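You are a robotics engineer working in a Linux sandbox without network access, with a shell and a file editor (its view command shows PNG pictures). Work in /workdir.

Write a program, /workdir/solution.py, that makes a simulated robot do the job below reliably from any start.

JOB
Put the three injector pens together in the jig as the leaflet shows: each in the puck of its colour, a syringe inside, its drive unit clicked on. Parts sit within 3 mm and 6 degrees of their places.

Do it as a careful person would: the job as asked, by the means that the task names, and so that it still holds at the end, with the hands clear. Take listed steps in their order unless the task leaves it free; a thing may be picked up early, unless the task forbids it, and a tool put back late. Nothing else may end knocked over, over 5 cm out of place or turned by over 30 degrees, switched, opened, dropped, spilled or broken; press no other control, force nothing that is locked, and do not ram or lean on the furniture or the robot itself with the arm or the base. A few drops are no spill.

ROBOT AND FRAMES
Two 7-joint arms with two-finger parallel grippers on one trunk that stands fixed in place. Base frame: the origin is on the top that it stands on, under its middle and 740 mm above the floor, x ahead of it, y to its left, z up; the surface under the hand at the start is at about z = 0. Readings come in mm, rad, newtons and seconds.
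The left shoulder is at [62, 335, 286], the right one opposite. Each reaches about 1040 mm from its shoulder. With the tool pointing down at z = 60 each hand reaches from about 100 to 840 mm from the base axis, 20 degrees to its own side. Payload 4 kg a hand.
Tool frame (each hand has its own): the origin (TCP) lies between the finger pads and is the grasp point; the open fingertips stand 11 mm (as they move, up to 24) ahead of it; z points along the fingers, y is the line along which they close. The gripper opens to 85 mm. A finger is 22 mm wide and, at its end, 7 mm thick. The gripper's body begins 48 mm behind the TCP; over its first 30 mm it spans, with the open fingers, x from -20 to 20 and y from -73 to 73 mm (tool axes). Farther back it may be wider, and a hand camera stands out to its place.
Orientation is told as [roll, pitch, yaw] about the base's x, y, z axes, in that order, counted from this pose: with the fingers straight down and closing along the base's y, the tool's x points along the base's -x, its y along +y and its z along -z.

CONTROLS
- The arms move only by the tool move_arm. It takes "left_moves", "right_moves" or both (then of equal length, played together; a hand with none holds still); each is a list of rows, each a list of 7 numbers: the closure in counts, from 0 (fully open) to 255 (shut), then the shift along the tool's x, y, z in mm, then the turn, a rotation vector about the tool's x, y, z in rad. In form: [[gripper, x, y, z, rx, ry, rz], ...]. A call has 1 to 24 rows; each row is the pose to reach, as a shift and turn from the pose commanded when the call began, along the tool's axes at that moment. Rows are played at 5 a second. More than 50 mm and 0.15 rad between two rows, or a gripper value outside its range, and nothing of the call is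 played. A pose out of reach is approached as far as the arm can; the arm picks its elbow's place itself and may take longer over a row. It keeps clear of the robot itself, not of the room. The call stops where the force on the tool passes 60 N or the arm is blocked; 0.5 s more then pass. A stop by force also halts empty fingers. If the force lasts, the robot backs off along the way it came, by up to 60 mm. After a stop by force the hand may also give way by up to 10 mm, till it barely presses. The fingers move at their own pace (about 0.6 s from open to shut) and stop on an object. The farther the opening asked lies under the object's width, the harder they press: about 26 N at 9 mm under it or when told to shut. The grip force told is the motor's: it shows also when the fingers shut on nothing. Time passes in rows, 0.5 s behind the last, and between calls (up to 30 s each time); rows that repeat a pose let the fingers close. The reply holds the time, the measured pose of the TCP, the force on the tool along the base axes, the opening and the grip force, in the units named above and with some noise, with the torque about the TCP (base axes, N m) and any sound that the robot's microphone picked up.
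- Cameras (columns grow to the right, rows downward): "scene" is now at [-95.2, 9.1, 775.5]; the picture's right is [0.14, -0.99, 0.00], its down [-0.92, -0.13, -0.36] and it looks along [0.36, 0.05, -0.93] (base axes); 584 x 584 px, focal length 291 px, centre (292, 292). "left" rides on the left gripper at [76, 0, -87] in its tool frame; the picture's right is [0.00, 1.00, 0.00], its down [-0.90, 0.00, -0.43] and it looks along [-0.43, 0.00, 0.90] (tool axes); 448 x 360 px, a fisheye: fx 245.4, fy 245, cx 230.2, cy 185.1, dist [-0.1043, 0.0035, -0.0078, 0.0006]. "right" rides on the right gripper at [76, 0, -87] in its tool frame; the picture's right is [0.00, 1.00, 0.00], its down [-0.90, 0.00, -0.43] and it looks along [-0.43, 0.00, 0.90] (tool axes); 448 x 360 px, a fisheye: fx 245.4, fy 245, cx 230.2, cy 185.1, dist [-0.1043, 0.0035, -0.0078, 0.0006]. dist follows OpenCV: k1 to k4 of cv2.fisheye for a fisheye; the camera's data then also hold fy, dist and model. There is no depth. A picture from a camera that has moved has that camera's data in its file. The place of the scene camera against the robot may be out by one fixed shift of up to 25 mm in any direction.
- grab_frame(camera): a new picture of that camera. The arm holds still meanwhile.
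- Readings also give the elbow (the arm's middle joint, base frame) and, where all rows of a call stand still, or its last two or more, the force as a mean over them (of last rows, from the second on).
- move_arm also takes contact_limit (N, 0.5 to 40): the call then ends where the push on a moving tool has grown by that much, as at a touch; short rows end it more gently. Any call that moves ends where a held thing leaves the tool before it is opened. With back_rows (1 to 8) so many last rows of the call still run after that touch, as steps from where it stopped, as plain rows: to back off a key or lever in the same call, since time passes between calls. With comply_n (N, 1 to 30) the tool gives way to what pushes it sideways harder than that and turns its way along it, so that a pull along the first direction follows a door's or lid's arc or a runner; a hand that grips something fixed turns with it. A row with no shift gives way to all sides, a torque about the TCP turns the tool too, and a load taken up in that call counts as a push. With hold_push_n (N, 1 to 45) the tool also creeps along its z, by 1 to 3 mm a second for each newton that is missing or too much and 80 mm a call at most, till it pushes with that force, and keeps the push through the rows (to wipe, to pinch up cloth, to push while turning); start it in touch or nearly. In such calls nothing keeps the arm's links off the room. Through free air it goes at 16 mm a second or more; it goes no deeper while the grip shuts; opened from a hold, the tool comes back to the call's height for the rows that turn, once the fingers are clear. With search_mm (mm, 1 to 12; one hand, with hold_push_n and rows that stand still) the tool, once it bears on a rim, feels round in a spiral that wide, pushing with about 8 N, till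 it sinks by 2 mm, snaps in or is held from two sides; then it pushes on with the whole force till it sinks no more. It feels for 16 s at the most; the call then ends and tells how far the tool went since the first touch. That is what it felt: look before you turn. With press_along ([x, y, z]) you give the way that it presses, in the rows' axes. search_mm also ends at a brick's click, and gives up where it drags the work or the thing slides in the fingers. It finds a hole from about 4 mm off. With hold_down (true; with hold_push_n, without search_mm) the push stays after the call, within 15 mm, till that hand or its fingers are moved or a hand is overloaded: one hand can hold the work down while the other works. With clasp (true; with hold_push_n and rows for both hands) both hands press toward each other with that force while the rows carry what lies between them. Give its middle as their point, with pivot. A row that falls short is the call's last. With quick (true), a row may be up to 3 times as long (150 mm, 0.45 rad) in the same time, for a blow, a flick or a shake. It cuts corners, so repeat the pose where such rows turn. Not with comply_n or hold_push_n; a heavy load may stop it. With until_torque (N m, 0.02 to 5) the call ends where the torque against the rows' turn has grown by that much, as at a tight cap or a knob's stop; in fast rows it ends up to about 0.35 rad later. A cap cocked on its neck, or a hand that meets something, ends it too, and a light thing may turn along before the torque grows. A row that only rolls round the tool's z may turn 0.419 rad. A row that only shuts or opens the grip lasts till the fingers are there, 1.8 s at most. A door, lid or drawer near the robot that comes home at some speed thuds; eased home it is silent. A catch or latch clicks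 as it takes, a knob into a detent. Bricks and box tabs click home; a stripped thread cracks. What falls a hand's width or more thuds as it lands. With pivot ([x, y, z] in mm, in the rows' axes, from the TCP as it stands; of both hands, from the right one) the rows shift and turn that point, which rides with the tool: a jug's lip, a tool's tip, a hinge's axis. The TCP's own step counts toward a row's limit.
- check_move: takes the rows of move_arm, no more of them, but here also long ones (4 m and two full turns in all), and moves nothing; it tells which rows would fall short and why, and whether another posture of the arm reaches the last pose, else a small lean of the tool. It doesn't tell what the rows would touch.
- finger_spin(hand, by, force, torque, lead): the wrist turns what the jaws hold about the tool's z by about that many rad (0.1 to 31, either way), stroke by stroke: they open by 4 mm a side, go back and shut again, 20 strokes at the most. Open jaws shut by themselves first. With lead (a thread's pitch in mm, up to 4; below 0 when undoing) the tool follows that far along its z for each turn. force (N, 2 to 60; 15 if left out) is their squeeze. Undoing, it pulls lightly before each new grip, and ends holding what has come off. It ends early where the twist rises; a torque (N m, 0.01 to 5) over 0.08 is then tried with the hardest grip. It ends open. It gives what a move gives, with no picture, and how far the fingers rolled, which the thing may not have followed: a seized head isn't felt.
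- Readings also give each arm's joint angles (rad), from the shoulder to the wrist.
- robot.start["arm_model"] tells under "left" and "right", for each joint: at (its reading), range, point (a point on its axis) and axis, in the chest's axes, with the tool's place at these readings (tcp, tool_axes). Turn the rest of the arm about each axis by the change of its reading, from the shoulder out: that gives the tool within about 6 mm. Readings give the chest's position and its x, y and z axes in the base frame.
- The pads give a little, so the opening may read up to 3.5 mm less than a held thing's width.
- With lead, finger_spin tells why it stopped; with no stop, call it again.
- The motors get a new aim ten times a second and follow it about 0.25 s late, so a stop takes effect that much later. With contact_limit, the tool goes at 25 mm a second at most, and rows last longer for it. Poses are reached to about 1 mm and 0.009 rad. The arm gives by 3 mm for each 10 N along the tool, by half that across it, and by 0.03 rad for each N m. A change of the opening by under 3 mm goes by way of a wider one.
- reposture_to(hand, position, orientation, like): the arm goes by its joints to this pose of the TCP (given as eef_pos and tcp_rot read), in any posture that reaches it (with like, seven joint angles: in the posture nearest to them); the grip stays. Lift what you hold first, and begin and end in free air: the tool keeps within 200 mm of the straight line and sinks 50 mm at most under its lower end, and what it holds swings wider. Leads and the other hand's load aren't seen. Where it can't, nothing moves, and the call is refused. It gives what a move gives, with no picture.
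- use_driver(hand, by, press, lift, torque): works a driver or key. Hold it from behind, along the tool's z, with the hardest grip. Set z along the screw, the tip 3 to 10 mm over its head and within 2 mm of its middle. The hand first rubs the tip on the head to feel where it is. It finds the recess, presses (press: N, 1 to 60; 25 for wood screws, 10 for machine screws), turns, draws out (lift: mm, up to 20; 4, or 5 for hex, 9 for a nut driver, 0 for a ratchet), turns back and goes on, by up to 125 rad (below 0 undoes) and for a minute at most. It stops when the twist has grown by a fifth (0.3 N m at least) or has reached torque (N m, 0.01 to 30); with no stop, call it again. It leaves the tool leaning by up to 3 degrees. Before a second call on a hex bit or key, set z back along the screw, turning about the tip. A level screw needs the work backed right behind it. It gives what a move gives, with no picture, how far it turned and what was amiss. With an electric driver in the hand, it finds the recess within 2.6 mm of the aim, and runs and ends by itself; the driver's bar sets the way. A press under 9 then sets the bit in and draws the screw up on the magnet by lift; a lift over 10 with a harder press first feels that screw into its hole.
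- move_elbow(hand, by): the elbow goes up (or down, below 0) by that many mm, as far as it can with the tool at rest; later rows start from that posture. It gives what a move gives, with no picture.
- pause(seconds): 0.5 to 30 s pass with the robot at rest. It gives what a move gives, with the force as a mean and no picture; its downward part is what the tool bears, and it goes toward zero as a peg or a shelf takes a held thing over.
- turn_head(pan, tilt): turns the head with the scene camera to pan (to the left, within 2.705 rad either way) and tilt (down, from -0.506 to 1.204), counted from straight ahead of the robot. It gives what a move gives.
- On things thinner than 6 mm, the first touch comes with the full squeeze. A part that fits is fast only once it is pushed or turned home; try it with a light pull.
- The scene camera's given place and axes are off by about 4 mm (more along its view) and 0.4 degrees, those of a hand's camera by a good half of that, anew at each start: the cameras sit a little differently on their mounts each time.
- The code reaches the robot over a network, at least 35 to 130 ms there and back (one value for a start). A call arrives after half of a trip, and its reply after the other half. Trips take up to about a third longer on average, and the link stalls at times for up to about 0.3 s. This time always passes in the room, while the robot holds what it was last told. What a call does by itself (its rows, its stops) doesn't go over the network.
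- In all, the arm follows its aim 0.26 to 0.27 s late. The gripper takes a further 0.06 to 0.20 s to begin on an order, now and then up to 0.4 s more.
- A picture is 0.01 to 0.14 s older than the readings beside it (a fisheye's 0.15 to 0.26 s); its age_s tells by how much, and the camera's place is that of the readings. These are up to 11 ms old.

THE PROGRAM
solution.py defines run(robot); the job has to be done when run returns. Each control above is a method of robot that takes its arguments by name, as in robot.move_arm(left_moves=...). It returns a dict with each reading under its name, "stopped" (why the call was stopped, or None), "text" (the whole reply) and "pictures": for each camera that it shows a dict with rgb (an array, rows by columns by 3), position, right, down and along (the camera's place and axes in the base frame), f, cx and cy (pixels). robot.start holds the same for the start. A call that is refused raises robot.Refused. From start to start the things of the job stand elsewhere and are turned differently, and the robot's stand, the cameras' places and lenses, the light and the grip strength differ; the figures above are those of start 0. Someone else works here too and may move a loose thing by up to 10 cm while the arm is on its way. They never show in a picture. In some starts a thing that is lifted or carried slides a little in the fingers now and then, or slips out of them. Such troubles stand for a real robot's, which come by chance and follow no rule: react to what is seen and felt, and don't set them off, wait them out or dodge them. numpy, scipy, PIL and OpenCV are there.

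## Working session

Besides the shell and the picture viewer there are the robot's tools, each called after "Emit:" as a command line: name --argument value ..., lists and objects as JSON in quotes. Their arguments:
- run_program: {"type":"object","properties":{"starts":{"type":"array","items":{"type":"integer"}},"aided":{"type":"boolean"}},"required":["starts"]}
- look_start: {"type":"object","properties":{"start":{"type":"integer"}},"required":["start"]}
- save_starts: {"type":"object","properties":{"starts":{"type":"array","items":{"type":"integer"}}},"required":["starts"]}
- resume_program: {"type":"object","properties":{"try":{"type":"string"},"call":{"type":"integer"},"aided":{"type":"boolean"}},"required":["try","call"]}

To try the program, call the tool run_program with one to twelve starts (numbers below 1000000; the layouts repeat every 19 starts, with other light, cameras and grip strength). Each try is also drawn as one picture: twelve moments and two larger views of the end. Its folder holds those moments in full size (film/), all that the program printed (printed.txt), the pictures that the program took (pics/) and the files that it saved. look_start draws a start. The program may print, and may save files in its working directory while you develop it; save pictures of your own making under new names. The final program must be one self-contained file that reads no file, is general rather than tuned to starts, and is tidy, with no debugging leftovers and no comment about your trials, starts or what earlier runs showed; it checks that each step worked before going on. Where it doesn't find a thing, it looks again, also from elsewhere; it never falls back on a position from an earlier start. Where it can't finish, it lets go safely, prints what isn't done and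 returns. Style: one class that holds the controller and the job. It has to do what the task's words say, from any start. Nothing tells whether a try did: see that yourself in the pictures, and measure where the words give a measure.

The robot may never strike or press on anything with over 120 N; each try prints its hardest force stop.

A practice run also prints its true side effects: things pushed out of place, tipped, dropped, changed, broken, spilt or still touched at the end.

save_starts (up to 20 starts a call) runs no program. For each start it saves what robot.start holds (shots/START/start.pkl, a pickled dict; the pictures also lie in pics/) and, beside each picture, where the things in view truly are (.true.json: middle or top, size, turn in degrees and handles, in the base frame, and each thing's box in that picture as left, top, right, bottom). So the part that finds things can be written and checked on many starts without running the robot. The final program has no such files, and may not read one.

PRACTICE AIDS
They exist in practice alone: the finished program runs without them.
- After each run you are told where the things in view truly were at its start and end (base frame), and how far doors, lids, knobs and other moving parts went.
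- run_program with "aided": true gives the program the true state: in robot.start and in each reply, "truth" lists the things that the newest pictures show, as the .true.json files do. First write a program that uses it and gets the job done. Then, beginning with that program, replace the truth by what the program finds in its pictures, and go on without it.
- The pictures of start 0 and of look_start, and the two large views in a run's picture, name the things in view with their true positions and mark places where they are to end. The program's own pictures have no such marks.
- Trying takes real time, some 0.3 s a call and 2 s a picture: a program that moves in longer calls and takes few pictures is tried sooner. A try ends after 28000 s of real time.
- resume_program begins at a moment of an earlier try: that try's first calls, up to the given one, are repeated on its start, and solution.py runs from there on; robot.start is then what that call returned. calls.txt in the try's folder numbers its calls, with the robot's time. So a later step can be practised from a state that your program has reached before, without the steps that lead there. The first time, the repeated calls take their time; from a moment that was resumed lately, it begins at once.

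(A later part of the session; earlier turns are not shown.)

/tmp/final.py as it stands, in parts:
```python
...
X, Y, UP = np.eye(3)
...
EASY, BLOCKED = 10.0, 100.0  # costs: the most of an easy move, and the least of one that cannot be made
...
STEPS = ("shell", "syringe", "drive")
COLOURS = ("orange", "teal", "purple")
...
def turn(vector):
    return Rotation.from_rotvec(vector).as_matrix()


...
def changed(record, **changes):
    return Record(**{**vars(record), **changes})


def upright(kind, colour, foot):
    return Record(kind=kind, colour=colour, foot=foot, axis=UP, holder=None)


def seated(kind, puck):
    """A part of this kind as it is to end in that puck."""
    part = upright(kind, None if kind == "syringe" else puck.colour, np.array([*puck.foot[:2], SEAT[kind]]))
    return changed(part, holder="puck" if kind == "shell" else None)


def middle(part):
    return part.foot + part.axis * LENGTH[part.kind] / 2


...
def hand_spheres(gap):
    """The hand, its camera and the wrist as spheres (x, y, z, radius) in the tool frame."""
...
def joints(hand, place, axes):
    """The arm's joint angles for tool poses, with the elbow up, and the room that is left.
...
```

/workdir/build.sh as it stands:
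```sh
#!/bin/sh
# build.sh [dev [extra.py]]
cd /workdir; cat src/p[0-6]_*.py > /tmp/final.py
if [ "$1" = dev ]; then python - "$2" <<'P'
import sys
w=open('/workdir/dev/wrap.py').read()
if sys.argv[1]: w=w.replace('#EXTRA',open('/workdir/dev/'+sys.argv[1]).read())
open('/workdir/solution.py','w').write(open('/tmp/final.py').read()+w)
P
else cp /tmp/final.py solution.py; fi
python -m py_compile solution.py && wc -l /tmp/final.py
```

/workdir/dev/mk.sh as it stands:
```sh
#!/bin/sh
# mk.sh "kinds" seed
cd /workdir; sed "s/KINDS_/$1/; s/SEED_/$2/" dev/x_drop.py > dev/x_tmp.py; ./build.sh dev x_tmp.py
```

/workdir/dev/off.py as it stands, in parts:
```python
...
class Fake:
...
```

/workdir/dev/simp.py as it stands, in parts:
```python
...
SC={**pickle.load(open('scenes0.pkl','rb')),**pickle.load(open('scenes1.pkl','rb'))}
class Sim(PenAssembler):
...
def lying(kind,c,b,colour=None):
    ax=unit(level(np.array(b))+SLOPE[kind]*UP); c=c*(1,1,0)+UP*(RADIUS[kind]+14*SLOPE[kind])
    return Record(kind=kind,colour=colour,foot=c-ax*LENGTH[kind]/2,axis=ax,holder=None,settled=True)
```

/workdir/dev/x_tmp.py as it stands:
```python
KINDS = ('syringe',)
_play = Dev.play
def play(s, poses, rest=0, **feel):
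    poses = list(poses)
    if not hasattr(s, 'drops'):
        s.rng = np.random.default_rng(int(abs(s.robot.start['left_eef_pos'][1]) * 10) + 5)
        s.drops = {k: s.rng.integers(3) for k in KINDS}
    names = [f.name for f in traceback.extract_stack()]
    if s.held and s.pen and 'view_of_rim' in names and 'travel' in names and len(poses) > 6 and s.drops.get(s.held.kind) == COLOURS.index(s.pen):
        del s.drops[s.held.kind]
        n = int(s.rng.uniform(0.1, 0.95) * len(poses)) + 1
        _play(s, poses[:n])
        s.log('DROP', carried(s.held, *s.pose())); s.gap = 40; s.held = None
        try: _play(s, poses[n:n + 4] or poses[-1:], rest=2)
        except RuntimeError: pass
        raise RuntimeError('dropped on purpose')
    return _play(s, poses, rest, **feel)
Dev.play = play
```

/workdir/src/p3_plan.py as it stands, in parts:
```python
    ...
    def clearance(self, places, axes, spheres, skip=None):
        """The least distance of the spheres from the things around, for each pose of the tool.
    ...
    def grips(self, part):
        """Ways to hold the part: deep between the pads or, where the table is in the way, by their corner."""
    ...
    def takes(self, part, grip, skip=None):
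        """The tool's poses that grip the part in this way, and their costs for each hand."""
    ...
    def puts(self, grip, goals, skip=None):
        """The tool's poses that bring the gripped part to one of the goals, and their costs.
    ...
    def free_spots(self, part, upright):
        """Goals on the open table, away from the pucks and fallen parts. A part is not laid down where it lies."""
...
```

```bash
cd /workdir && cat dev/n25.py; cat dev/simp.py; cat dev/x_drop.py; cat dev/wrap.py
```

```text
from simp import *
sc=SC[0]; r=Fake(); r.start=sc['state']; j=Sim(r)
for kind in STEPS:
  for p in (upright(kind,'teal',0*UP),lying(kind,0*UP,0.)):
    seen=set()
    for g in j.grips(p):
        key=(round(np.degrees(g.pitch)),g.contact[0]==0 and g.contact[2]<8)
        if key in seen: continue
        seen.add(key); s=f'{kind} {"stand" if p.axis[2]==1 else "lie  "} {key[0]:4} {"deep" if key[1] else "corner"}'
        sp=hand_spheres(g.gap)
        for lim in (0.9,0.7,0.5):
            t=tool(0.,np.clip(g.pitch-np.copysign(np.pi/2,g.pitch),-lim,lim)); rise=abs(t[2]@g.axis)
            rest=rise*LENGTH[kind]/2+np.sqrt(max(0,1-rise**2))*(RADIUS[kind]+1); low=(sp[:,:3]-middle(g))@t[2]-sp[:,3]-5*(sp[:,3]>4)
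            s+=f' | lim {lim}: rest {rest:3.0f} drop {max(0,1-low.min()-rest):3.0f}'
        if kind!='drive': print(s)
from off import *
import pickle,glob,sys,re,copy
SC={**pickle.load(open('scenes0.pkl','rb')),**pickle.load(open('scenes1.pkl','rb'))}
class Sim(PenAssembler):
    def inspect(s,part): return part
    def pick(s,part,plan): s.hand=plan.hand; s.held=plan.grip; s.replace(part); s.tr.append(f'{plan.hand[0]}{np.degrees(plan.grip.pitch):.0f}c{plan.cost:.0f}')
    def reading(s,n): return np.zeros(7) if n=='joint angles' else PenAssembler.reading(s,n)
    def set_down(s,goals):
        place,axes,goal=s.plan_put(goals); p=carried(s.held,place,axes); s.held=None
        if goal.upright: q=changed(upright(p.kind,p.colour,p.foot*(1,1,0)),settled=True)
        else: q=lying(p.kind,middle(p),bearing(p.axis),p.colour)
        s.loose.append(q); s.tr.append(f'>{middle(q)[0]:.0f},{middle(q)[1]:.0f}'); return q
    def rake(s,part,plan): s.tr.append('rake'); return s.replace(part,changed(part,foot=part.foot+plan.shift))
def lying(kind,c,b,colour=None):
    ax=unit(level(np.array(b))+SLOPE[kind]*UP); c=c*(1,1,0)+UP*(RADIUS[kind]+14*SLOPE[kind])
    return Record(kind=kind,colour=colour,foot=c-ax*LENGTH[kind]/2,axis=ax,holder=None,settled=True)
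KINDS = KINDS_
_play = Dev.play
def play(s, poses, rest=0, **feel):
    poses = list(poses)
    if not hasattr(s, 'drops'):
        s.rng = np.random.default_rng(int(abs(s.robot.start['left_eef_pos'][1]) * 10) + SEED_)
        s.drops = {k: s.rng.integers(3) for k in KINDS}
    names = [f.name for f in traceback.extract_stack()]
    if s.held and s.pen and 'view_of_rim' in names and 'travel' in names and len(poses) > 6 and s.drops.get(s.held.kind) == COLOURS.index(s.pen):
        del s.drops[s.held.kind]
        n = int(s.rng.uniform(0.1, 0.95) * len(poses)) + 1
        _play(s, poses[:n])
        s.log('DROP', carried(s.held, *s.pose())); s.gap = 40; s.held = None
        try: _play(s, poses[n:n + 4] or poses[-1:], rest=2)
        except RuntimeError: pass
        raise RuntimeError('dropped on purpose')
    return _play(s, poses, rest, **feel)
Dev.play = play


# ---- development wrapper
import pickle, time, traceback
np.set_printoptions(precision=1, suppress=True, linewidth=200)
Base = PenAssembler
def show(v):
    if isinstance(v, Record) and hasattr(v, 'kind'):
        return f"<{(v.colour or '')[:1]}{v.kind[:2]} {middle(v).round(1)}" + ('' if v.axis[2] == 1 else f" ax({v.axis[0]:.2f} {v.axis[1]:.2f} {v.axis[2]:.2f})") + (f" s{v.score:.2f}>" if hasattr(v, 'score') else '>')
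    return str(v)
class Spy:
    def __init__(s, robot): s.r = robot; s.start = robot.start; s.Refused = robot.Refused; s.last = None
    def __getattr__(s, n):
        def call(**k):
            s.last = getattr(s.r, n)(**k); return s.last
        return call
class Dev(Base):
    def __init__(s, robot):
        Base.__init__(s, Spy(robot)); s.out = open('log.txt', 'w'); s.shots = []; s.truth = []; s.t0 = time.process_time(); s.count = {}
    def log(s, *a): print('%6.1f %5.1f' % (s.state['time_s'], time.process_time() - s.t0), s.hand[0], *map(show, a), file=s.out, flush=True)
    def take_reply(s, r):
        Base.take_reply(s, r)
        for l in r['text'].split('\n'):
            if not any(l.startswith(k) for k in ('time_s', 'left_', 'right_', 'chest', 'head pan', 'truth')) and 'stops so far' not in l and 'joints allow' not in l and 'as much as was asked' not in l and not l.endswith('can: row 1'): s.log('   >>', l.replace('; the commanded pose is now the measured one', '')[:150])
    def look(s):
        v = Base.look(s); g = s.robot.last; s.truth = g.get('truth', [])
        tag = '/'.join(f.name for f in traceback.extract_stack()[-5:-1] if f.name != 'w')
        s.shots.append({**{k: x for k, x in s.state.items() if k not in ('pictures', 'text')}, **g, 'tag': tag, 'hand': s.hand, 'held': s.held and vars(s.held), 'mount': dict(s.mount), 'pucks': {c: p.foot for c, p in s.pucks.items()}, 'pen': s.pen})
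        return v
    def err(s, part, truth=None):
        T = [t for t in (truth or s.truth) if part.kind in t['name'] and 'board' not in t['name'] and (part.colour or '') in t['name']]
        if not T: return ''
        t = min(T, key=lambda t: norm(middle(part) - t['centre'])); return f"err{(middle(part) - t['centre']).round(1)} tilt {np.degrees(np.arccos(np.clip(part.axis[2],-1,1))):.0f}/{t['tilt']}"
    def survey(s, again=False):
        n = len(s.shots); Base.survey(s, again); T = [t for x in s.shots[n:] for t in x.get('truth', [])]
        s.log('SURVEY', f'#{n}-{len(s.shots)}', 'leaflet', s.leaflet.foot[:2], round(np.degrees(s.leaflet.yaw)), 'wall', s.wall, 'slabs', *[f"{c[:2]}{np.degrees(y):.0f}" for c, y, *_ in s.slabs], 'fitted', len(s.fitted))
        s.log('    ', *[f"{(p.colour or '')[:1]}{p.kind[:2]} {p.score:.2f} " + (f'{middle(p).round()} {s.err(p, T)}' if p.axis[2] < 1 or 'err' not in s.err(p, T) or max(map(abs, map(float, s.err(p, T)[4:].split(']')[0].split()))) > 2.5 else 'ok') + ' |' for p in s.loose])
    def find_parts(s, c):
        Base.find_parts(s, c); s.log('  find_parts', len(s.fitted), len(s.loose), *[p for p in s.loose if p.axis[2] < 1 or p.score < SURE])
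    def measure(s, part, views):
        r = Base.measure(s, part, views)
        if views is not s.views: s.log('  measure', f'#{len(s.shots)-1}', r, 'd', r.foot - part.foot, s.err(r))
        return r
    def measure_held(s, view):
        h = s.held; r = Base.measure_held(s, view); p = carried(s.held, *s.pose())
        s.log('  held', f'#{len(s.shots)-1}', p, 'dfoot', s.held.foot - h.foot, 'daxis', np.degrees(s.held.axis - h.axis), s.err(p), 'gap', s.reading('finger_gap'), '' if r else 'NOT SEEN'); return r
    def inspect(s, part):
        r = Base.inspect(s, part); s.log('inspect', f'#{len(s.shots)-1}', part, r, s.err(r)); return r
    def reach_for(s, part, plan, *a):
        g = plan.grip; s.log('RAKE' if a else 'PICK', part, plan.hand, getattr(plan, 'shift', ''), f'gap {g.gap:.0f}', f'cost {plan.cost:.1f} pitch {np.degrees(g.pitch):.0f} contact {g.contact} s {(g.contact - g.foot) @ g.axis:.0f} lean {np.degrees(np.arccos(min(1,-plan.axes[2,2]))):.0f}')
        return Base.reach_for(s, part, plan, *a)
    def travel(s, place, axes):
        Base.travel(s, place, axes); q = s.reading('joint angles')
        if abs(q[2]) > 0.6: s.log('posture', q, place)
    def play(s, poses, rest=0, **feel):
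        poses = list(poses); q = s.reading('joint angles')
        try: return Base.play(s, poses, rest, **feel)
        except RuntimeError:
            s.log('play failed', len(poses), 'from', poses[0][0], 'to', poses[-1][0], 'at', s.pose()[0], 'q', q, s.reading('joint angles'), 'want', joints(s.hand, *poses[min(19, len(poses) - 1)])[0]); raise
    def neck_is_open(s, shell, views):
        r = Base.neck_is_open(s, shell, views); s.log('  neck open', r); return r
    def persist(s, step, *a, **k):
        def step2(*a):
            try: return step(*a)
            except Exception as e: s.log('MISHAP', step.__name__, a, s.pen, repr(e)[:150], [f.name for f in traceback.extract_tb(e.__traceback__)][1:]); raise
        return Base.persist(s, step2, *a, **k)
def traced(name):
    def w(s, *a, **k):
        r = getattr(Base, name)(s, *a, **k); s.log(name, s.pen, '->', r, *(['foot', carried(s.held, *s.pose()).foot] if s.held else [])); return r
    setattr(Dev, name, w)
for name in ('review', 'put_shell_in', 'put_syringe_in', 'feed', 'put_drive_on', 'confirm', 'set_down', 'shell_follows', 'rake'): traced(name)
#EXTRA
def run(robot):
    j = Dev(robot)
    try: j.assemble()
    except Exception: j.log('CRASH', traceback.format_exc()); raise
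    finally:
        j.log('END', len(j.fitted)); pickle.dump(j.shots, open('shots.pkl', 'wb'))
```

```bash
cd /workdir && cat src/p4* src/p5*
```

```text
    # ------------------------------------------------------------------ seeing

    def look(self):
        """A view from the working hand: colours relative to the table, and where the hand hides it."""
        picture = self.robot.grab_frame(camera=self.hand)["pictures"][self.hand]
        axes = np.array([picture[name] for name in ("right", "down", "along")], float).T
        view = Record(told=(np.array(picture["position"], float), turn(rotvec(axes))), hand=self.pose(),
                      focal=np.float32([picture["f"], picture["fy"]]),
                      centre=np.float32([picture["cx"], picture["cy"]]),
                      lens=np.float32([*picture["dist"][::-1], 1]))
        self.aim(view, self.mount.get(self.hand, np.zeros(6)))
        rgb = cv2.GaussianBlur(np.float32(picture["rgb"]), (0, 0), 0.6)
        rows, columns = rgb.shape[:2]
        free = cv2.circle(np.zeros((rows, columns), np.float32), (columns // 2, rows // 2), 216, 1, -1)
        place, axes = view.hand
        spheres = hand_spheres(self.reading("finger_gap"))
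        spheres = spheres[spheres[:, 2] > -90]
        centres = place + spheres[:, :3] @ axes.T
        sizes = 1.3 * spheres[:, 3] * view.focal[0] / norm(centres - view.place) + 3
        discs = np.int32(project(view, centres)[:, None] + sizes[:, None, None] * level(YAWS[::3])[:, :2])
        links = [discs[(spheres[:, 2] < -15) & (side * spheres[:, 1] > 0)].reshape(-1, 2) for side in (1, -1)]
        for shape in (*discs, *links):
            cv2.fillConvexPoly(free, cv2.convexHull(shape), 0)
        ground = sample(np.dstack([cv2.blur(rgb, (5, 5)), free]), project(view, TABLE[::3, ::3])).reshape(-1, 4)
        ground = ground[(ground[:, 3] > 0.99) & (TABLE[::3, ::3, 0].ravel() < self.wall), :3]
        if len(ground) < 50:
            ground = rgb[free > 0]
        by_blueness = ground[np.argsort((ground[:, 2] + 8) / (ground[:, 0] + 8))]
        table = np.median(by_blueness[len(ground) // 2:], axis=0)
        view.image = np.dstack([rgb / np.maximum(table, 10), free])
        return view

    def look_from(self, poses):
        views = []
        for pose in poses:
            self.travel(*pose)
            views.append(self.look())
        return views

    def look_round(self, target):
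        """Close views of a place from all sides, with the hand that reaches it best."""
        stops = {hand: self.viewpoints(hand, target, (225, 225, 225)) for hand in SIDE}
        self.use(min(SIDE, key=lambda hand: sum(stop.cost - 20 for stop in stops[hand]) + 2 * (hand != self.hand)))
        self.gap = 0.0
        return self.look_from(stop.pose for stop in stops[self.hand]) or [self.look()]

    def look_at_jig(self):
        self.gap = 0.0
        centre = np.mean([puck.foot for puck in self.pucks.values()], axis=0) + UP * LENGTH["puck"]
        return self.look_from(stop.pose for stop in self.viewpoints(self.hand, centre, (250, 215, 290, 215)))

    @staticmethod
    def aim(view, mount):
        """Correct a view's camera pose by a shift and a turn along its own axes."""
        place, axes = view.told
        view.place, view.axes = place + axes @ mount[:3], axes @ turn(mount[3:])

    @staticmethod
    def without(view, parts, margin=1.5):
        """The view with what these parts cover left out."""
        free = view.image[..., 3].copy()
        for part in parts:
            ring = (RADIUS[part.kind] + margin) * level(YAWS[::3]) @ turn(swing(UP, part.axis)).T
            ends = np.vstack([part.foot + part.axis * along + ring for along in (0, LENGTH[part.kind])])
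            cv2.fillConvexPoly(free, cv2.convexHull(np.int32(project(view, ends).round())), 0)
        return changed(view, image=np.dstack([view.image[..., :3], free]))

    @staticmethod
    def nearest(views, point, count=6):
        """The nearest of the views that show this point; all of them if none does."""
        showing = [view for view in views if sample(view.image, project(view, point[None, None]))[0, 0, 3] > 0.99]
        return sorted(showing or views, key=lambda view: norm(view.place - point))[:count]

    @staticmethod
    def score(part, feet, axes, views, reach=0.8):
        """How well the views show the part at each of these poses.

        The pictures are probed either side of the outline, at `reach` mm and a little farther.
        A sharp edge counts, as do the line's shading and the right material on its inner side.
        """
        model = OUTLINE[part.kind]
        looks = np.float32([LOOK[part.colour if name == "colour" else name] for name in model.materials])
        heights = model.points[:, 2]
        total, weight = np.zeros(len(feet)), np.full(len(feet), 4.0)
        for view in views:
            toward = view.place - feet
            above = (toward * axes).sum(-1, keepdims=True)
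            facing = unit(toward - above * axes)
            basis = np.float32(np.stack([facing, np.cross(axes, facing), axes], 1))
            points = np.float32(feet)[:, None] + model.points @ basis
            pixels = project(view, points)
            along = project(view, points + model.tangents @ basis) - pixels
            scale = np.float32(view.focal[0] / norm(toward - axes * LENGTH[part.kind] / 2))[:, None]
            across = unit(along[..., ::-1] * np.float32([-1, 1]))
            near, far = np.maximum(reach * scale, 1), np.maximum(max(reach, 2.2) * scale, 2)
            probes = np.array([sample(view.image, pixels + across * by[..., None]) for by in (-far, -near, near, far)])
            deep, inner, outer, beyond = tones(probes)
            exposed = (model.ends * (above - heights) >= 0) & (heights >= HIDDEN[part.holder])
            shown = (exposed & (probes[..., 3].min(0) > 0.99)) * np.minimum(norm(along) / scale, 1)
            step, wide = norm((probes[1] - probes[2])[..., :3]), norm((probes[0] - probes[3])[..., :3])
            cues = step / (step + 0.4) - 0.6 * wide / (wide + 0.8)
            cues += model.shading[:, 0] * np.tanh(5 * (inner - outer)[..., 0])
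            cues += model.shading[:, 1] * np.tanh(4 * (inner + outer - deep - beyond)[..., 0])
            cues += (0.1 + 0.2 * reach) * (likeness(deep, looks) - 0.5 * likeness(beyond, looks))
            total += (shown * cues).sum(1)
            weight += shown.sum(1)
        return total / weight

    def refine(self, part, views, freedom, stiffness=0.0, rounds=10):
        """A copy of the part at the best pose nearby, found by a shrinking random search.

        Each row of `freedom` is one way in which it may differ: a shift of the foot and of the top.
        A holder is fitted along with the part, but does not count toward its score.
        """
        views = self.nearest(views, middle(part))
        ends = np.concatenate([part.foot, part.foot + part.axis * LENGTH[part.kind]])
        bodies = [part, changed(part, kind=part.holder, holder=None)] if part.holder else [part]

        def poses(steps):
            foot, top = np.split(ends + steps @ freedom, 2, axis=-1)
            axis = unit(top - foot)
            return (foot + top - axis * LENGTH[part.kind]) / 2, axis

        mean, cover = np.zeros(len(freedom)), np.eye(len(freedom))
        for reach in np.geomspace(min(np.abs(freedom).max(), 0.4 * RADIUS[part.kind], 4.0), 0.7, rounds):
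            steps = self.random.multivariate_normal(mean, cover, 30 * len(freedom))
            scores = sum(self.score(body, *poses(steps), views, reach) for body in bodies)
            best = steps[np.argsort(stiffness * (steps ** 2).sum(1) - scores)[:len(steps) // 6]]
            cover = 0.25 * cover + 0.75 * (best - mean).T @ (best - mean) / len(best)
            mean = best.mean(0)
        foot, axis = poses(mean[None])
        return changed(part, foot=foot[0], axis=axis[0], score=self.score(part, foot, axis, views)[0])

    def has_its_colour(self, part, views):
        """Whether the views show the part's coloured stretch, or a standing syringe's flange."""
        if not part.colour and part.axis[2] < 1:
            return True
        core = part.foot + np.outer(np.linspace(*BAND[part.kind], 12), part.axis)
        look, shares = np.float32(LOOK[part.colour or "flange"]), []
        not_end_on = [view for view in views if unit(view.place - core[6]) @ part.axis > -0.92]
        for view in self.nearest(not_end_on or views, core[6]):
            facing = unit(np.cross(part.axis, np.cross(view.place - core[6], part.axis)))
            seen = sample(view.image, project(view, np.vstack([core, core + RADIUS[part.kind] * facing])[None]))
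            shares.append(np.sort(likeness(tones(seen), look) * seen[..., 3])[0, -3])
        return np.percentile(shares, 75) > 0.25

    def banding(self, syringe, views):
        """How much darker and less green the syringe's cap and stopper look than its glass."""
        along = np.arange(2.0, 79.0)
        rubber = (along < 24) | (abs(along - 66.5) < 5.5)
        core = syringe.foot + np.outer(along, syringe.axis)
        views = self.nearest(views, core[38])
        seen = np.mean([tones(sample(view.image, project(view, core[None])))[0] for view in views], axis=0)
        return (seen[rubber].mean(0) - seen[~rubber].mean(0)) @ (-1, 3, 3)

    def surface(self, place, margin=0.0):
        """The height of what is under this place: the table, a board or the jig's plate."""
        return max([0] + [top for centre, yaw, half, top in self.slabs
                          if (abs((place - centre) @ frame(yaw))[:2] - half).max() < margin])

    def stand(self, part, views):
        """The part fitted as standing on, or in, whatever is below it. In a holder it may lean a little."""
        place = middle(part) * (1, 1, 0) + UP * self.surface(middle(part), 4)
        holder = next((holder.kind for holder in (*self.pucks.values(), *self.holders)
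                       if holder.kind in HIDDEN and norm(holder.foot - place) < 9), None)
        erect = self.refine(changed(part, foot=place, axis=UP, holder=holder, settled=True), views, 3 * SLIDING)
        if not holder or erect.score > SURE:
            return erect
        leaning = self.refine(changed(erect, settled=False), views, np.vstack([SLIDING, 4 * np.eye(6)[3:5]]))
        return leaning if leaning.score > erect.score + 0.06 and leaning.axis[2] > 0.99 else erect

    def lay(self, part, views):
        """The part fitted as lying flat, if it may be so; else as it is."""
        length, slope = LENGTH[part.kind], SLOPE[part.kind]
        under = {self.surface(part.foot + along * part.axis) for along in np.linspace(0, length, 5)}
        if len(under) > 1 or abs(part.axis[2]) > 0.25:
            return part
        ahead, aside = level(bearing(part.axis) + np.array([0, np.pi / 2]))
        centre = middle(part) * (1, 1, 0) + UP * (under.pop() + RADIUS[part.kind] + 14 * slope)
        axis, freedom = unit(ahead + slope * UP), np.array([[*aside, 0, 0, 0], [0, 0, 0, *aside], [*ahead, *ahead]])
        flat = changed(part, foot=centre - axis * length / 2, axis=axis, settled=True)
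        flat = self.refine(flat, views, 1.5 * freedom)
        return changed(flat, score=part.score) if flat.score > part.score - 0.035 else part

    def fit_freely(self, part, views, spread, stiffness=0.0):
        """The part fitted in all five ways in which it can differ, and then as standing or lying if it seems to."""
        across = turn(swing(UP, part.axis)).T[:2]
        freedom = np.vstack([np.c_[across, 0 * across], np.c_[0 * across, across], np.tile(part.axis, 2)])
        fitted = self.refine(changed(part, settled=False), views, spread * freedom, stiffness, rounds=12)
        if fitted.axis[2] > 0.99 and fitted.foot[2] < 20:
            return self.stand(fitted, views)
        fitted = self.lay(fitted, views)
        if part.kind == "syringe":
            fitted.score += 0.25 * np.clip(self.banding(fitted, views) - 0.2, -0.3, 0.2)
        return fitted

    def measure(self, part, views):
        """The part fitted anew to close views, in the ways in which a resting part can differ."""
        if part.holder in ("cup", "tube"):
            return self.stand(part, views)
        if part.axis[2] < 1:
            return self.fit_freely(part, views + self.nearest(self.views, middle(part), 3), 1.5, 0.001)
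        return self.refine(changed(part, settled=True), views, 3 * SLIDING)

    def refine_held(self, part, views, stiffness):
        """A part in the fingers at the best pose close by. The part and the views are in the tool frame."""
        sideways = np.cross(Y, part.axis)
        ends = part.foot + np.outer((0, LENGTH[part.kind]), part.axis) - part.contact
        freedom = [np.tile(shift, 2) for shift in (1.5 * part.axis, 0.6 * sideways, 0.4 * Y)]
        freedom += [np.cross(0.015 * spin, ends).ravel() for spin in (Y, sideways)]
        return self.refine(part, views, np.array(freedom), stiffness)

    def measure_held(self, views):
        """Find how the held part now sits in the fingers, in which it may slide and swivel. Tells if it is seen."""
        if not self.holding():
            raise RuntimeError("the fingers are empty")
        views = [changed(view, place=(view.place - view.hand[0]) @ view.hand[1], axes=view.hand[1].T @ view.axes,
                         image=np.dstack([view.image[..., :3], np.ones_like(view.image[..., 3])])) for view in views]
        part = self.held
        slides, swivels, leans = pairings(np.linspace(-24, 24, 33), np.linspace(-0.6, 0.6, 61), (0, 0.02, -0.02))
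        turns = turn(np.outer(swivels, Y)) @ turn(np.outer(leans, np.cross(Y, part.axis))) * (1, 0, 1)
        axes = unit(turns @ part.axis)
        feet = part.contact + turns @ (part.foot - part.contact) + slides[:, None] * axes
        doubt = (np.minimum(abs(slides) / (150 if part.firm else 400), 0.07) + abs(leans) / 2
                 + np.minimum(abs(swivels) * (0.5 if part.firm else 0.23), 0.1))
        index = (self.score(part, feet, axes, views, 1.3) - doubt).argmax()
        stayed = self.refine_held(part, views, 0.012 if part.firm else 0.003)
        moved = self.refine_held(changed(part, foot=feet[index], axis=axes[index]), views, 0.003)
        steady = part.firm and norm(feet[index] - part.foot) < 3.5 or stayed.score > moved.score - 0.3 * doubt[index]
        part = stayed if steady else moved
        if part.score > SEEN / 2:
            self.held = changed(part, firm=True)
        return part.score > SEEN / 2

    def neck_is_open(self, shell, views):
        """Whether a shell's neck shows as a bright ring round a hole, which a syringe's flange covers."""
        top, contrasts = shell.foot + UP * (LENGTH["shell"] + 0.5), []
        for view in sorted(self.nearest(views, top), key=lambda view: -unit(view.place - top)[2])[:3]:
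            shell = self.refine(shell, [view], SLIDING, rounds=5)
            rings = shell.foot + UP * (LENGTH["shell"] + 0.5) + np.array([4.0, 7.2])[:, None, None] * level(YAWS)
            hole, rim = tones(sample(view.image, project(view, rings)))[..., 0]
            contrasts.append(np.percentile(rim, 25) - hole.mean())
< truncated lines 244-268 >
....., 3] + 0.7)

    def colour_maps(self, views, heights, colour):
        """How much the views agree on finding this colour at each place and height."""
        maps = self.merge(views, heights, lambda tone: likeness(tone, np.float32(LOOK[colour])))
        return [votes[..., 0] * (self.before_leaflet(TABLE + UP * z) > 8) for votes, z in zip(maps, heights)]

    @staticmethod
    def respond(votes, stencil, size, yaw):
        """How a map responds to a stencil, a function of two lengths, at each place."""
        x, y = np.meshgrid(*[np.arange(-size, size + 1, CELL)] * 2)
        cos, sin = np.cos(yaw), np.sin(yaw)
        return cv2.filter2D(votes, -1, np.float32(stencil(x * cos + y * sin, y * cos - x * sin)))

    @staticmethod
    def peaks(maps, count, apart):
        """The strongest separate peaks of a stack of table maps, as (layer, place)."""
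        best, layer, found = np.max(maps, 0).ravel(), np.argmax(maps, 0).ravel(), []
        places = TABLE.reshape(-1, 3)
        for _ in range(count):
            index = best.argmax()
            found.append((layer[index], places[index]))
            best[norm(places - places[index]) < apart] = -np.inf
        return found

    def match(self, votes, stencil, size, yaws):
        """The place and the yaw at which a stencil fits a map best."""
        for _ in range(2):
            layer, place = self.peaks([self.respond(votes, stencil, size, yaw) for yaw in yaws], 1, 0)[0]
            yaw, yaws = yaws[layer], yaws[layer] + np.radians(np.arange(-4, 5))
        return place, yaw

    def find_leaflet(self, views):
        """The leaflet's lower edge: paper behind a line of its width, and none before or beside it."""
        paper = self.merge(views, [0], lambda tone: np.clip(warmth(tone) / 0.2, 0, 1) * (tone[..., 0] > -0.1))

        def edge(x, y):
            return (abs(x) < 14) * np.where(abs(y) < LEAFLET.half_width, np.sign(x), -1.0 * (x > 0))

        foot, yaw = self.match(paper[0, ..., 0], edge, 250, np.radians(np.arange(-18, 19, 6)))
        self.leaflet = Record(foot=foot, yaw=yaw)

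    def find_wall(self, views):
        """The wall stands behind the leaflet, where the blue mat ends."""
        blue = self.merge(views, [0], lambda tone: warmth(tone) < 0.1)[0, ..., 0].sum(0)
        ahead = TABLE[0, 3:-3, 0]
        self.wall = ahead[((blue[:-6] - blue[6:]) * (ahead > self.leaflet.foot[0] + 120)).argmax()] - 20

    def find_boards(self, views):
        """The two dark boards with their holders, and the jig's plate under the pucks."""
        dark = self.merge(views, [BOARD], lambda tone: np.clip(warmth(tone) / 0.1, 0, 1) * (tone[..., 0] < -0.2))
        dark = dark[0, ..., 0] * (self.before_leaflet(TABLE) > 0)
        first, _, last = feet = [puck.foot for puck in self.pucks.values()]
        self.slabs, self.holders = [(np.mean(feet, axis=0), bearing(last - first), (136, 40), PLATE)], []
        for half, rows in BOARDS:
            def board(x, y):
                outside = np.maximum(abs(x) - half[0], abs(y) - half[1])
                return (outside < 12) * np.where(outside > -12, -np.sign(outside), 0.2)

            centre, yaw = self.match(dark, board, 145, np.radians(np.arange(0, 180, 6)))
            self.slabs.append((centre, yaw, half, BOARD))
            ways = [[upright(kind, None, centre + frame(yaw) @ (along, way * across, BOARD))
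                     for kind, across in rows.items() for along in (-HOLDER_PITCH, 0, HOLDER_PITCH)] for way in (1, -1)]
            self.holders += max(ways, key=lambda holders: sum(self.refine(holder, views, 2 * SLIDING, rounds=4).score
                                                              for holder in holders if holder.kind in OUTLINE))
            dark[(abs((TABLE - centre) @ frame(yaw))[..., :2] < half).all(-1)] = 0

    def find_pucks(self, views):
        """Rough places of the pucks: the best ring of each colour at the height of their tops."""
        for colour in COLOURS:
            votes = self.colour_maps(views, [RIM["shell"]], colour)[0]
            place, _ = self.match(votes, lambda x, y: abs(np.hypot(x, y) - 17) < 5.5, 25, [0])
            self.pucks[colour] = self.refine(upright("puck", colour, place + UP * PLATE), views, 3 * SLIDING)
            if self.pucks[colour].score < SEEN:
                raise RuntimeError(f"the {colour} puck is not seen")

    def calibrate(self, views):
        """Fit how the working hand's camera truly sits, and the pucks' places, to its views of the jig."""
        top, sightings = UP * LENGTH["puck"], []
        for view in views:
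            for index, puck in enumerate(self.pucks.values()):
                rim = puck.foot + top + 26 * level(YAWS[::3])
                clear = sample(view.image, project(view, rim[None]))[..., 3].mean() > 0.8
                if clear and unit(view.place - puck.foot)[2] > 0.65:
                    seen = self.refine(puck, [view], 3 * SLIDING)
                    if seen.score > SEEN:
                        sightings.append((view, index, project(view, seen.foot + top)))
        if len(sightings) < 6:
            raise RuntimeError("too few clear sights of the pucks")
        usual = np.repeat([2.0, 0.004], 3)

        def misfit(x):
            feet = np.c_[x[6:].reshape(3, 2), [PLATE] * 3]
            for view in views:
                self.aim(view, x[:6] * usual)
            errors = [project(view, feet[index] + top) - pixel for view, index, pixel in sightings]
            return np.concatenate([*errors, 0.12 * x[:6]])

        def slopes(x):
            return np.stack([(misfit(x + step) - misfit(x - step)) / 0.4 for step in 0.2 * np.eye(12)], 1)

        start = np.concatenate([np.zeros(6), *(puck.foot[:2] for puck in self.pucks.values())])
        fit = least_squares(misfit, start, slopes, loss="soft_l1", f_scale=0.2)
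        self.mount[self.hand] = fit.x[:6] * usual
        for view in views:
            self.aim(view, self.mount[self.hand])
        for puck, place in zip(self.pucks.values(), fit.x[6:].reshape(3, 2)):
            puck.foot = np.array([*place, PLATE])

    def best_guess(self, part, along, axes, views):
        """A rough fit of a part that rests on something, with that point of its length where its foot is given."""
        feet = part.foot - axes * along
        lowest = feet[:, 2] + np.minimum(axes[:, 2], 0) * LENGTH[part.kind] - RADIUS[part.kind] * norm(axes[:, :2])
        feet[:, 2] -= lowest - np.clip(lowest, 0, BOARD)
        views = self.nearest(views, part.foot)
        index = self.score(part, feet, axes, views, 0.4 * RADIUS[part.kind]).argmax()
        guess = changed(part, foot=feet[index], axis=axes[index])
        return self.refine(guess, views, 4 * np.tile(np.eye(3), 2), rounds=4)

    def best_fits(self, guesses, views, count):
        """Full fits of the best guesses. What lies in the leaflet's face is one of its drawings."""
        def real(part):
            ends = part.foot + np.outer((0, LENGTH[part.kind]), part.axis)
            return self.before_leaflet(ends).min() > RADIUS[part.kind] - 4 and -3 < ends[:, 2].min() < 45

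        guesses = sorted(filter(real, guesses), key=lambda guess: -guess.score)[:count]
        return list(filter(real, (self.fit_freely(guess, views, 2.5) for guess in guesses)))

    def find_coloured(self, kind, colour, views):
        """Fits of a shell or drive unit to the spots of its colour, however it may rest there."""
        heights = (11, 22, 38, 64, 75)
        maps = [cv2.GaussianBlur(votes, (0, 0), 2) for votes in self.colour_maps(views, heights, colour)]
        fallen = np.vstack([unit(level(YAWS) + rise * UP) for rise in (-0.5, -0.2, 0, 0.2, 0.5, 1)])
        guesses = [self.best_guess(upright(kind, colour, place + UP * heights[layer]), np.mean(BAND[kind]), axes, views)
                   for layer, place in self.peaks(maps, 6, 20) for axes in (UP[None], -UP[None], fallen)]
        return self.best_fits(guesses, views, 2)

    def find_askew(self, colour, views):
        """A fit of a drive unit as sitting askew on the neck of its pen."""
        drive = upright("drive", colour, seated("drive", self.pucks[colour]).foot + 5 * UP)
        axes = np.vstack([unit(UP + lean * level(YAWS)) for lean in (0.15, 0.3, 0.45)])
        scores = self.score(drive, drive.foot + 0 * axes, axes, self.nearest(views, middle(drive)), 3.0)
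        return self.fit_freely(changed(drive, axis=axes[scores.argmax()]), views, 2.5)

    def find_fallen_syringes(self, views):
        """Fits of a syringe to streaks of its size that were not there in the first survey."""
        def streak(x, y):
            return (abs(x) < 36) * ((abs(y) < 4) - 0.5 * (abs(abs(y) - 12) < 4))

        def new(part):
            before = self.nearest(self.first_views, middle(part))
            return self.score(part, part.foot[None], part.axis[None], before) < 0.6 * part.score

        heights, yaws, maps, guesses = (6, 17), YAWS / 2, [], []
        on_mat = (TABLE[..., 0] < self.wall) & (abs(TABLE[..., 1] - self.slabs[0][0][1]) < MAT)
        for height, change in zip(heights, self.change_maps(views, heights)):
            within = on_mat & (self.before_leaflet(TABLE + UP * height) > (0 if self.first_views else 20))
            maps += [self.respond(np.minimum(change, 0.12) * within, streak, 40, yaw) for yaw in yaws]
        for layer, place in self.peaks(maps, 10, 30):
            height, way = heights[layer // len(yaws)], level(yaws[layer % len(yaws)])
            guess = upright("syringe", None, place + UP * height)
            along, rise = (values[:, None] for values in pairings(np.arange(28, 53, 4), np.linspace(-0.3, 0.3, 5)))
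            guesses += [self.best_guess(guess, along, unit(sign * way + rise * UP), views) for sign in (1, -1)]
        return self.best_fits(filter(new, guesses), views, 5)

    def search(self, kind, colour, views):
        """Fits of such a part anywhere in the views, beside the things that are already found."""
        views = [self.without(view, [*self.pucks.values(), *self.fitted.values(), *self.loose]) for view in views]
        if not colour:
            return self.find_fallen_syringes(views)
        askew = [self.find_askew(colour, views)] if kind == "drive" and ("shell", colour) in self.fitted else []
        return askew + self.find_coloured(kind, colour, views)

    def lacking(self, kind, colour):
        """How many parts of this kind and colour are neither fitted nor found."""
        known = (*self.fitted.values(), *self.loose)
        return (1 if colour else 3) - sum((part.kind, part.colour) == (kind, colour) for part in known)

    def adopt(self, fits):
        """Take the best of these fits for the parts that are lacking."""
        for part in sorted(fits, key=lambda part: -part.score):
            apart = not any(overlap(part, other) for other in (*self.fitted.values(), *self.loose))
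            if apart and self.lacking(part.kind, part.colour) and self.has_its_colour(part, self.views):
                self.loose.append(part)

    def check_pens(self):
        """See what is in the pucks. Gives the drive units that sit on their pens without having clicked."""
        known, self.fitted, unclicked = self.fitted, {}, []
        for colour, puck in self.pucks.items():
            shell, drive = (self.refine(seated(kind, puck), self.views, SLIDING, 0.002) for kind in ("shell", "drive"))
            capped = drive.score > SEEN and self.has_its_colour(drive, self.views)
            if capped or shell.score > SEEN:
                self.fitted["shell", colour] = seated("shell", puck) if capped else shell
                filled = capped or ("syringe", colour) in known
                if filled or colour == self.pen and not self.neck_is_open(shell, self.views):
                    self.fitted["syringe", colour] = seated("syringe", puck)
            if capped and colour in self.clicked:
                self.fitted["drive", colour] = drive
            elif capped:
                unclicked.append(drive)
        return unclicked

    def find_parts(self, convincing):
        """Find all parts: in the pens, in the holders, where they last were, or else anywhere."""
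        guesses = [upright(kind, colour, holder.foot) for kind, colour in SORTS for holder in self.holders
                   if (kind, holder.kind) in (("shell", "cup"), ("syringe", "tube"))]
        fits = self.check_pens() + [self.measure(part, self.views) for part in self.loose]
        fits += [self.stand(guess, self.views) for guess in guesses if self.has_its_colour(guess, self.views)]
        self.loose = []
        self.adopt(part for part in fits if part.score > SURE)
        for sorts in (SORTS[:-1], SORTS[-1:]):
            fits += [part for sort in sorts if self.lacking(*sort) for part in self.search(*sort, self.views)]
            self.adopt(part for part in fits if (part.kind, part.colour) in sorts and convincing(part))

    def look_closer(self):
        """Look from all round at each part that lies or is hardly seen, and find the parts anew."""
        spots = []

        def examined(part):
            return any(norm(middle(part) - spot) < 45 for spot in spots)

        for _ in range(5):
            self.find_parts(lambda part: part.score > (SEEN if examined(part) else SEEN / 2))
            doubtful = [part for part in self.loose if (part.axis[2] < 1 or part.score < SURE) and not examined(part)]
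            if not doubtful:
                break
            spots.append(middle(doubtful[0]))
            self.views += self.look_round(spots[-1])
        self.loose = [part for part in self.loose if part.score > SEEN]

    def survey(self, again=False):
        """Look over the table and find everything.

        The second hand is spared if the first sees all. When looking again, both look, from other places.
        """
        stray = self.random.uniform((-20, 0, -0.4), (0, 50, 0.4)) * again
        self.views = []
        for hand in sorted(SIDE, key=lambda hand: hand != self.hand):
            if self.views and self.first_views and not again:
                self.find_parts(lambda part: part.score > SURE)
                if not any(self.lacking(*sort) for sort in SORTS):
                    break
            self.use(hand)
            self.gap = 0.0
            views = self.look_from(self.station(x + stray[0], y - np.sign(y) * stray[1], z, yaw + stray[2])
                                   for x, y, z, yaw in SURVEY)
            self.find_leaflet(self.views + views)
            self.find_wall(self.views + views)
            if not self.mount:
                self.find_pucks(views)
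            views += self.look_at_jig()
            if hand not in self.mount:
                self.calibrate(views)
            self.views += views
            self.find_boards(self.views)
        self.look_closer()
        self.first_views = self.first_views or [self.without(view, self.loose, 8.0) for view in self.views]
```

```bash
cd /workdir/dev && cp -r ../src src_v9 && cat > n26.py <<'E'
from simp import *
rng=np.random.default_rng(int(sys.argv[1])); bad=0; n=0; worst=[]
for lay,sc in sorted(SC.items())[int(sys.argv[1])::2]:
  for rep in range(12):
    r=Fake(); r.start=sc['state']; j=Sim(r)
    for k in ('leaflet','wall','slabs','holders','pucks','loose'): setattr(j,k,copy.deepcopy(sc[k]))
    j.loose=[p for p in j.loose if p.kind!='shell']; j.fitted={('shell',c):seated('shell',j.pucks[c]) for c in COLOURS}
    j.pen=COLOURS[rng.integers(3)]; j.hand=('left','right')[rng.integers(2)]; j.unease[j.hand]=rng.uniform(1,8)
    kind=STEPS[rep%3]; c=np.array([rng.uniform(150,400),rng.uniform(-250,250),0.])
    p=lying(kind,c,1.,'teal') if rep%2 else changed(upright(kind,'teal',c),settled=True)
    G=[g for g in j.grips(p) if j.takes(p,g)]; g=G[rng.integers(len(G))]
    sw=rng.choice([0,rng.uniform(-.6,.6)]); T=turn(sw*Y)
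    j.held=changed(g,foot=g.contact+T@(g.foot-g.contact)+rng.uniform(-15,15)*g.axis-rng.uniform(0,5)*UP,axis=T@g.axis)
    part=changed(p,foot=p.foot+200*UP)
    goals=[changed(goal,cost=goal.cost+EASY) for goal in j.free_spots(part,False)]+(j.free_spots(part,True) if kind!='syringe' else [])
    places,axes,costs=j.puts(j.held,goals); m=costs[j.hand].min(); n+=1; worst.append(m)
    if m>=BLOCKED:
        print(lay,kind,j.hand,'pitch',np.degrees(g.pitch).round(),'sw',round(sw,2),c.round(),m)
        sp=hand_spheres(j.held.gap); cl=j.clearance(places,axes,sp); room=joints(j.hand,places,axes)[1]
        i=costs[j.hand].argmin(); pts=places[i]+sp[:,:3]@axes[i].T
        print('  clear max',cl.max().round(1),'at best',cl[i].round(1),'room',room[i].round(2),room.max().round(2),'zz',axes[i,2,2].round(2),'h',(places[i]+axes[i]@middle(j.held))[2].round(1),'low',(pts[:,2]-sp[:,3]).min().round(1), 'n ok', ((room>0)&(cl>3)).sum())
print(n,np.sort(worst)[-8:])
E
(python n26.py 0 & python n26.py 1; wait)
```

```text
108 [29.3 30.4 32.6 33.3 33.8 36.  44.7 46.3]
4 syringe right pitch -30.0 sw -0.22 [ 274. -168.    0.] 119.67627830345545
  clear max 26.2 at best 26.2 room -0.11 1.04 zz -0.62 h 20.4 low 13.0 n ok 0
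6 syringe right pitch -30.0 sw -0.21 [ 375. -207.    0.] 118.98215298288831
  clear max 27.6 at best 27.6 room -0.09 0.26 zz -0.62 h 19.9 low 14.4 n ok 0
16 syringe left pitch -30.0 sw -0.21 [151.  83.   0.] 120.98560627589417
  clear max 26.2 at best 26.2 room -0.27 0.84 zz -0.62 h 20.0 low 13.1 n ok 0
120 [ 30.7  31.4  32.6  32.9  45.9 119.  119.7 121. ]
```

```bash
cd /workdir/dev && cat n21.py; nproc; (timeout 500 python n21.py 0 4 | tail -12 & timeout 500 python n21.py 1 4 | tail -12; wait)
```

```text
from off import *
import pickle,glob,sys,re,copy
SC={**pickle.load(open('scenes0.pkl','rb')),**pickle.load(open('scenes1.pkl','rb'))}
class Sim(PenAssembler):
    def inspect(s,part): return part
    def pick(s,part,plan): s.hand=plan.hand; s.held=plan.grip; s.replace(part); s.tr.append(f'{plan.hand[0]}{np.degrees(plan.grip.pitch):.0f}c{plan.cost:.0f}')
    def reading(s,n): return np.zeros(7) if n=='joint angles' else PenAssembler.reading(s,n)
    def set_down(s,goals):
        place,axes,goal=s.plan_put(goals); p=carried(s.held,place,axes); s.held=None
        if goal.upright: q=changed(upright(p.kind,p.colour,p.foot*(1,1,0)),settled=True)
        else: q=lying(p.kind,middle(p),bearing(p.axis),p.colour)
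        s.loose.append(q); s.tr.append(f'>{middle(q)[0]:.0f},{middle(q)[1]:.0f}'); return q
    def rake(s,part,plan): s.tr.append('rake'); return s.replace(part,changed(part,foot=part.foot+plan.shift))
def lying(kind,c,b,colour=None):
    ax=unit(level(np.array(b))+SLOPE[kind]*UP); c=c*(1,1,0)+UP*(RADIUS[kind]+14*SLOPE[kind])
    return Record(kind=kind,colour=colour,foot=c-ax*LENGTH[kind]/2,axis=ax,holder=None,settled=True)
N=int(sys.argv[2]); res=[]
for lay,sc in sorted(SC.items())[int(sys.argv[1])::2]:
    rng=np.random.default_rng(lay)
    for n in range(N):
        r=Fake(); r.start=sc['state']; j=Sim(r)
        for k in ('leaflet','wall','slabs','holders','pucks','loose'): setattr(j,k,copy.deepcopy(sc[k]))
        j.fitted={('shell',c):seated('shell',j.pucks[c]) for c in COLOURS}
        cen=j.pucks['teal'].foot
        j.loose=[p for p in j.loose if p.kind=='drive' and p.axis[2]==1 and min(norm((p.foot-q.foot)[:2]) for q in j.pucks.values())>58]
        while True:
            p=lying('syringe',np.array([rng.uniform(90,520),cen[1]+rng.uniform(-150,420),0]),rng.uniform(0,6.28))
            sp=np.c_[p.foot+np.outer(np.linspace(3,77,12),p.axis),[5.5]*12]; sp[:,2]=6.5
            if j.clearance(np.zeros((1,3)),np.eye(3)[None],sp)[0]>0: break
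        j.loose.append(p); j.pen=COLOURS[rng.integers(3)]; j.tr=[]; j.unease['left']=1.0; t=time.time()
        try: j.fetch('syringe'); ok='OK'
        except RuntimeError as e: ok=str(e)
        print(lay,j.pen[0],cen[:2].round(),middle(p)[:2].round(),ok,sum(x[0] in 'lr' for x in j.tr),'|',*j.tr,'%.0fs'%(time.time()-t),flush=True)
2
13 p [221. -99.] [462. 239.] OK 2 | l-110c5 >370,230 l42c3 5s
13 o [221. -99.] [123. 291.] OK 3 | rake l-130c8 >355,230 l42c5 9s
13 t [221. -99.] [ 313. -182.] OK 2 | r70c6 >220,275 l42c6 5s
13 t [221. -99.] [122. 297.] OK 3 | rake r-70c6 >310,320 l42c5 7s
15 o [270.   1.] [388. 316.] OK 2 | l-110c12 >385,395 r42c4 5s
15 o [270.   1.] [336. -66.] OK 2 | r-110c11 >370,-325 r42c2 4s
15 t [270.   1.] [426. 332.] OK 1 | r52c7 1s
15 p [270.   1.] [190. 156.] OK 2 | r90c7 >355,170 l42c5 6s
17 o [318.   0.] [97. -5.] OK 2 | r-130c8 >415,-370 r42c2 4s
17 o [318.   0.] [519. 325.] OK 2 | l90c6 >190,-130 r52c4 5s
17 t [318.   0.] [167. -56.] OK 2 | l-110c5 >190,-130 r42c4 4s
17 t [318.   0.] [374. 144.] OK 2 | r70c9 >190,-130 r42c3 4s
14 t [370. -51.] [447.   5.] OK 2 | l70c6 >160,155 l42c4 5s
14 p [370. -51.] [188. 170.] OK 1 | l52c5 1s
14 p [370. -51.] [218.  63.] OK 1 | l52c8 2s
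14 t [370. -51.] [156. 296.] OK 1 | l42c5 1s
16 o [ 269. -151.] [466. 186.] OK 2 | r110c5 >295,305 l42c5 7s
16 p [ 269. -151.] [387. 245.] OK 2 | r110c4 >445,185 l42c4 4s
16 p [ 269. -151.] [ 375. -208.] OK 2 | l-90c5 >355,35 l52c4 3s
16 o [ 269. -151.] [ 340. -257.] OK 1 | r42c12 1s
18 t [269. -51.] [367. 128.] OK 2 | r52c8 >310,350 r42c5 4s
18 o [269. -51.] [472. 340.] OK 2 | r-130c7 >355,335 l42c7 6s
18 p [269. -51.] [146.  13.] OK 2 | r-90c6 >160,95 l42c4 4s
18 t [269. -51.] [ 97. -92.] OK 2 | l-90c7 >160,-190 r42c5 6s
```

```bash
cd /workdir && dev/mk.sh "('syringe',)" 5
```

```text
1617 /tmp/final.py
```

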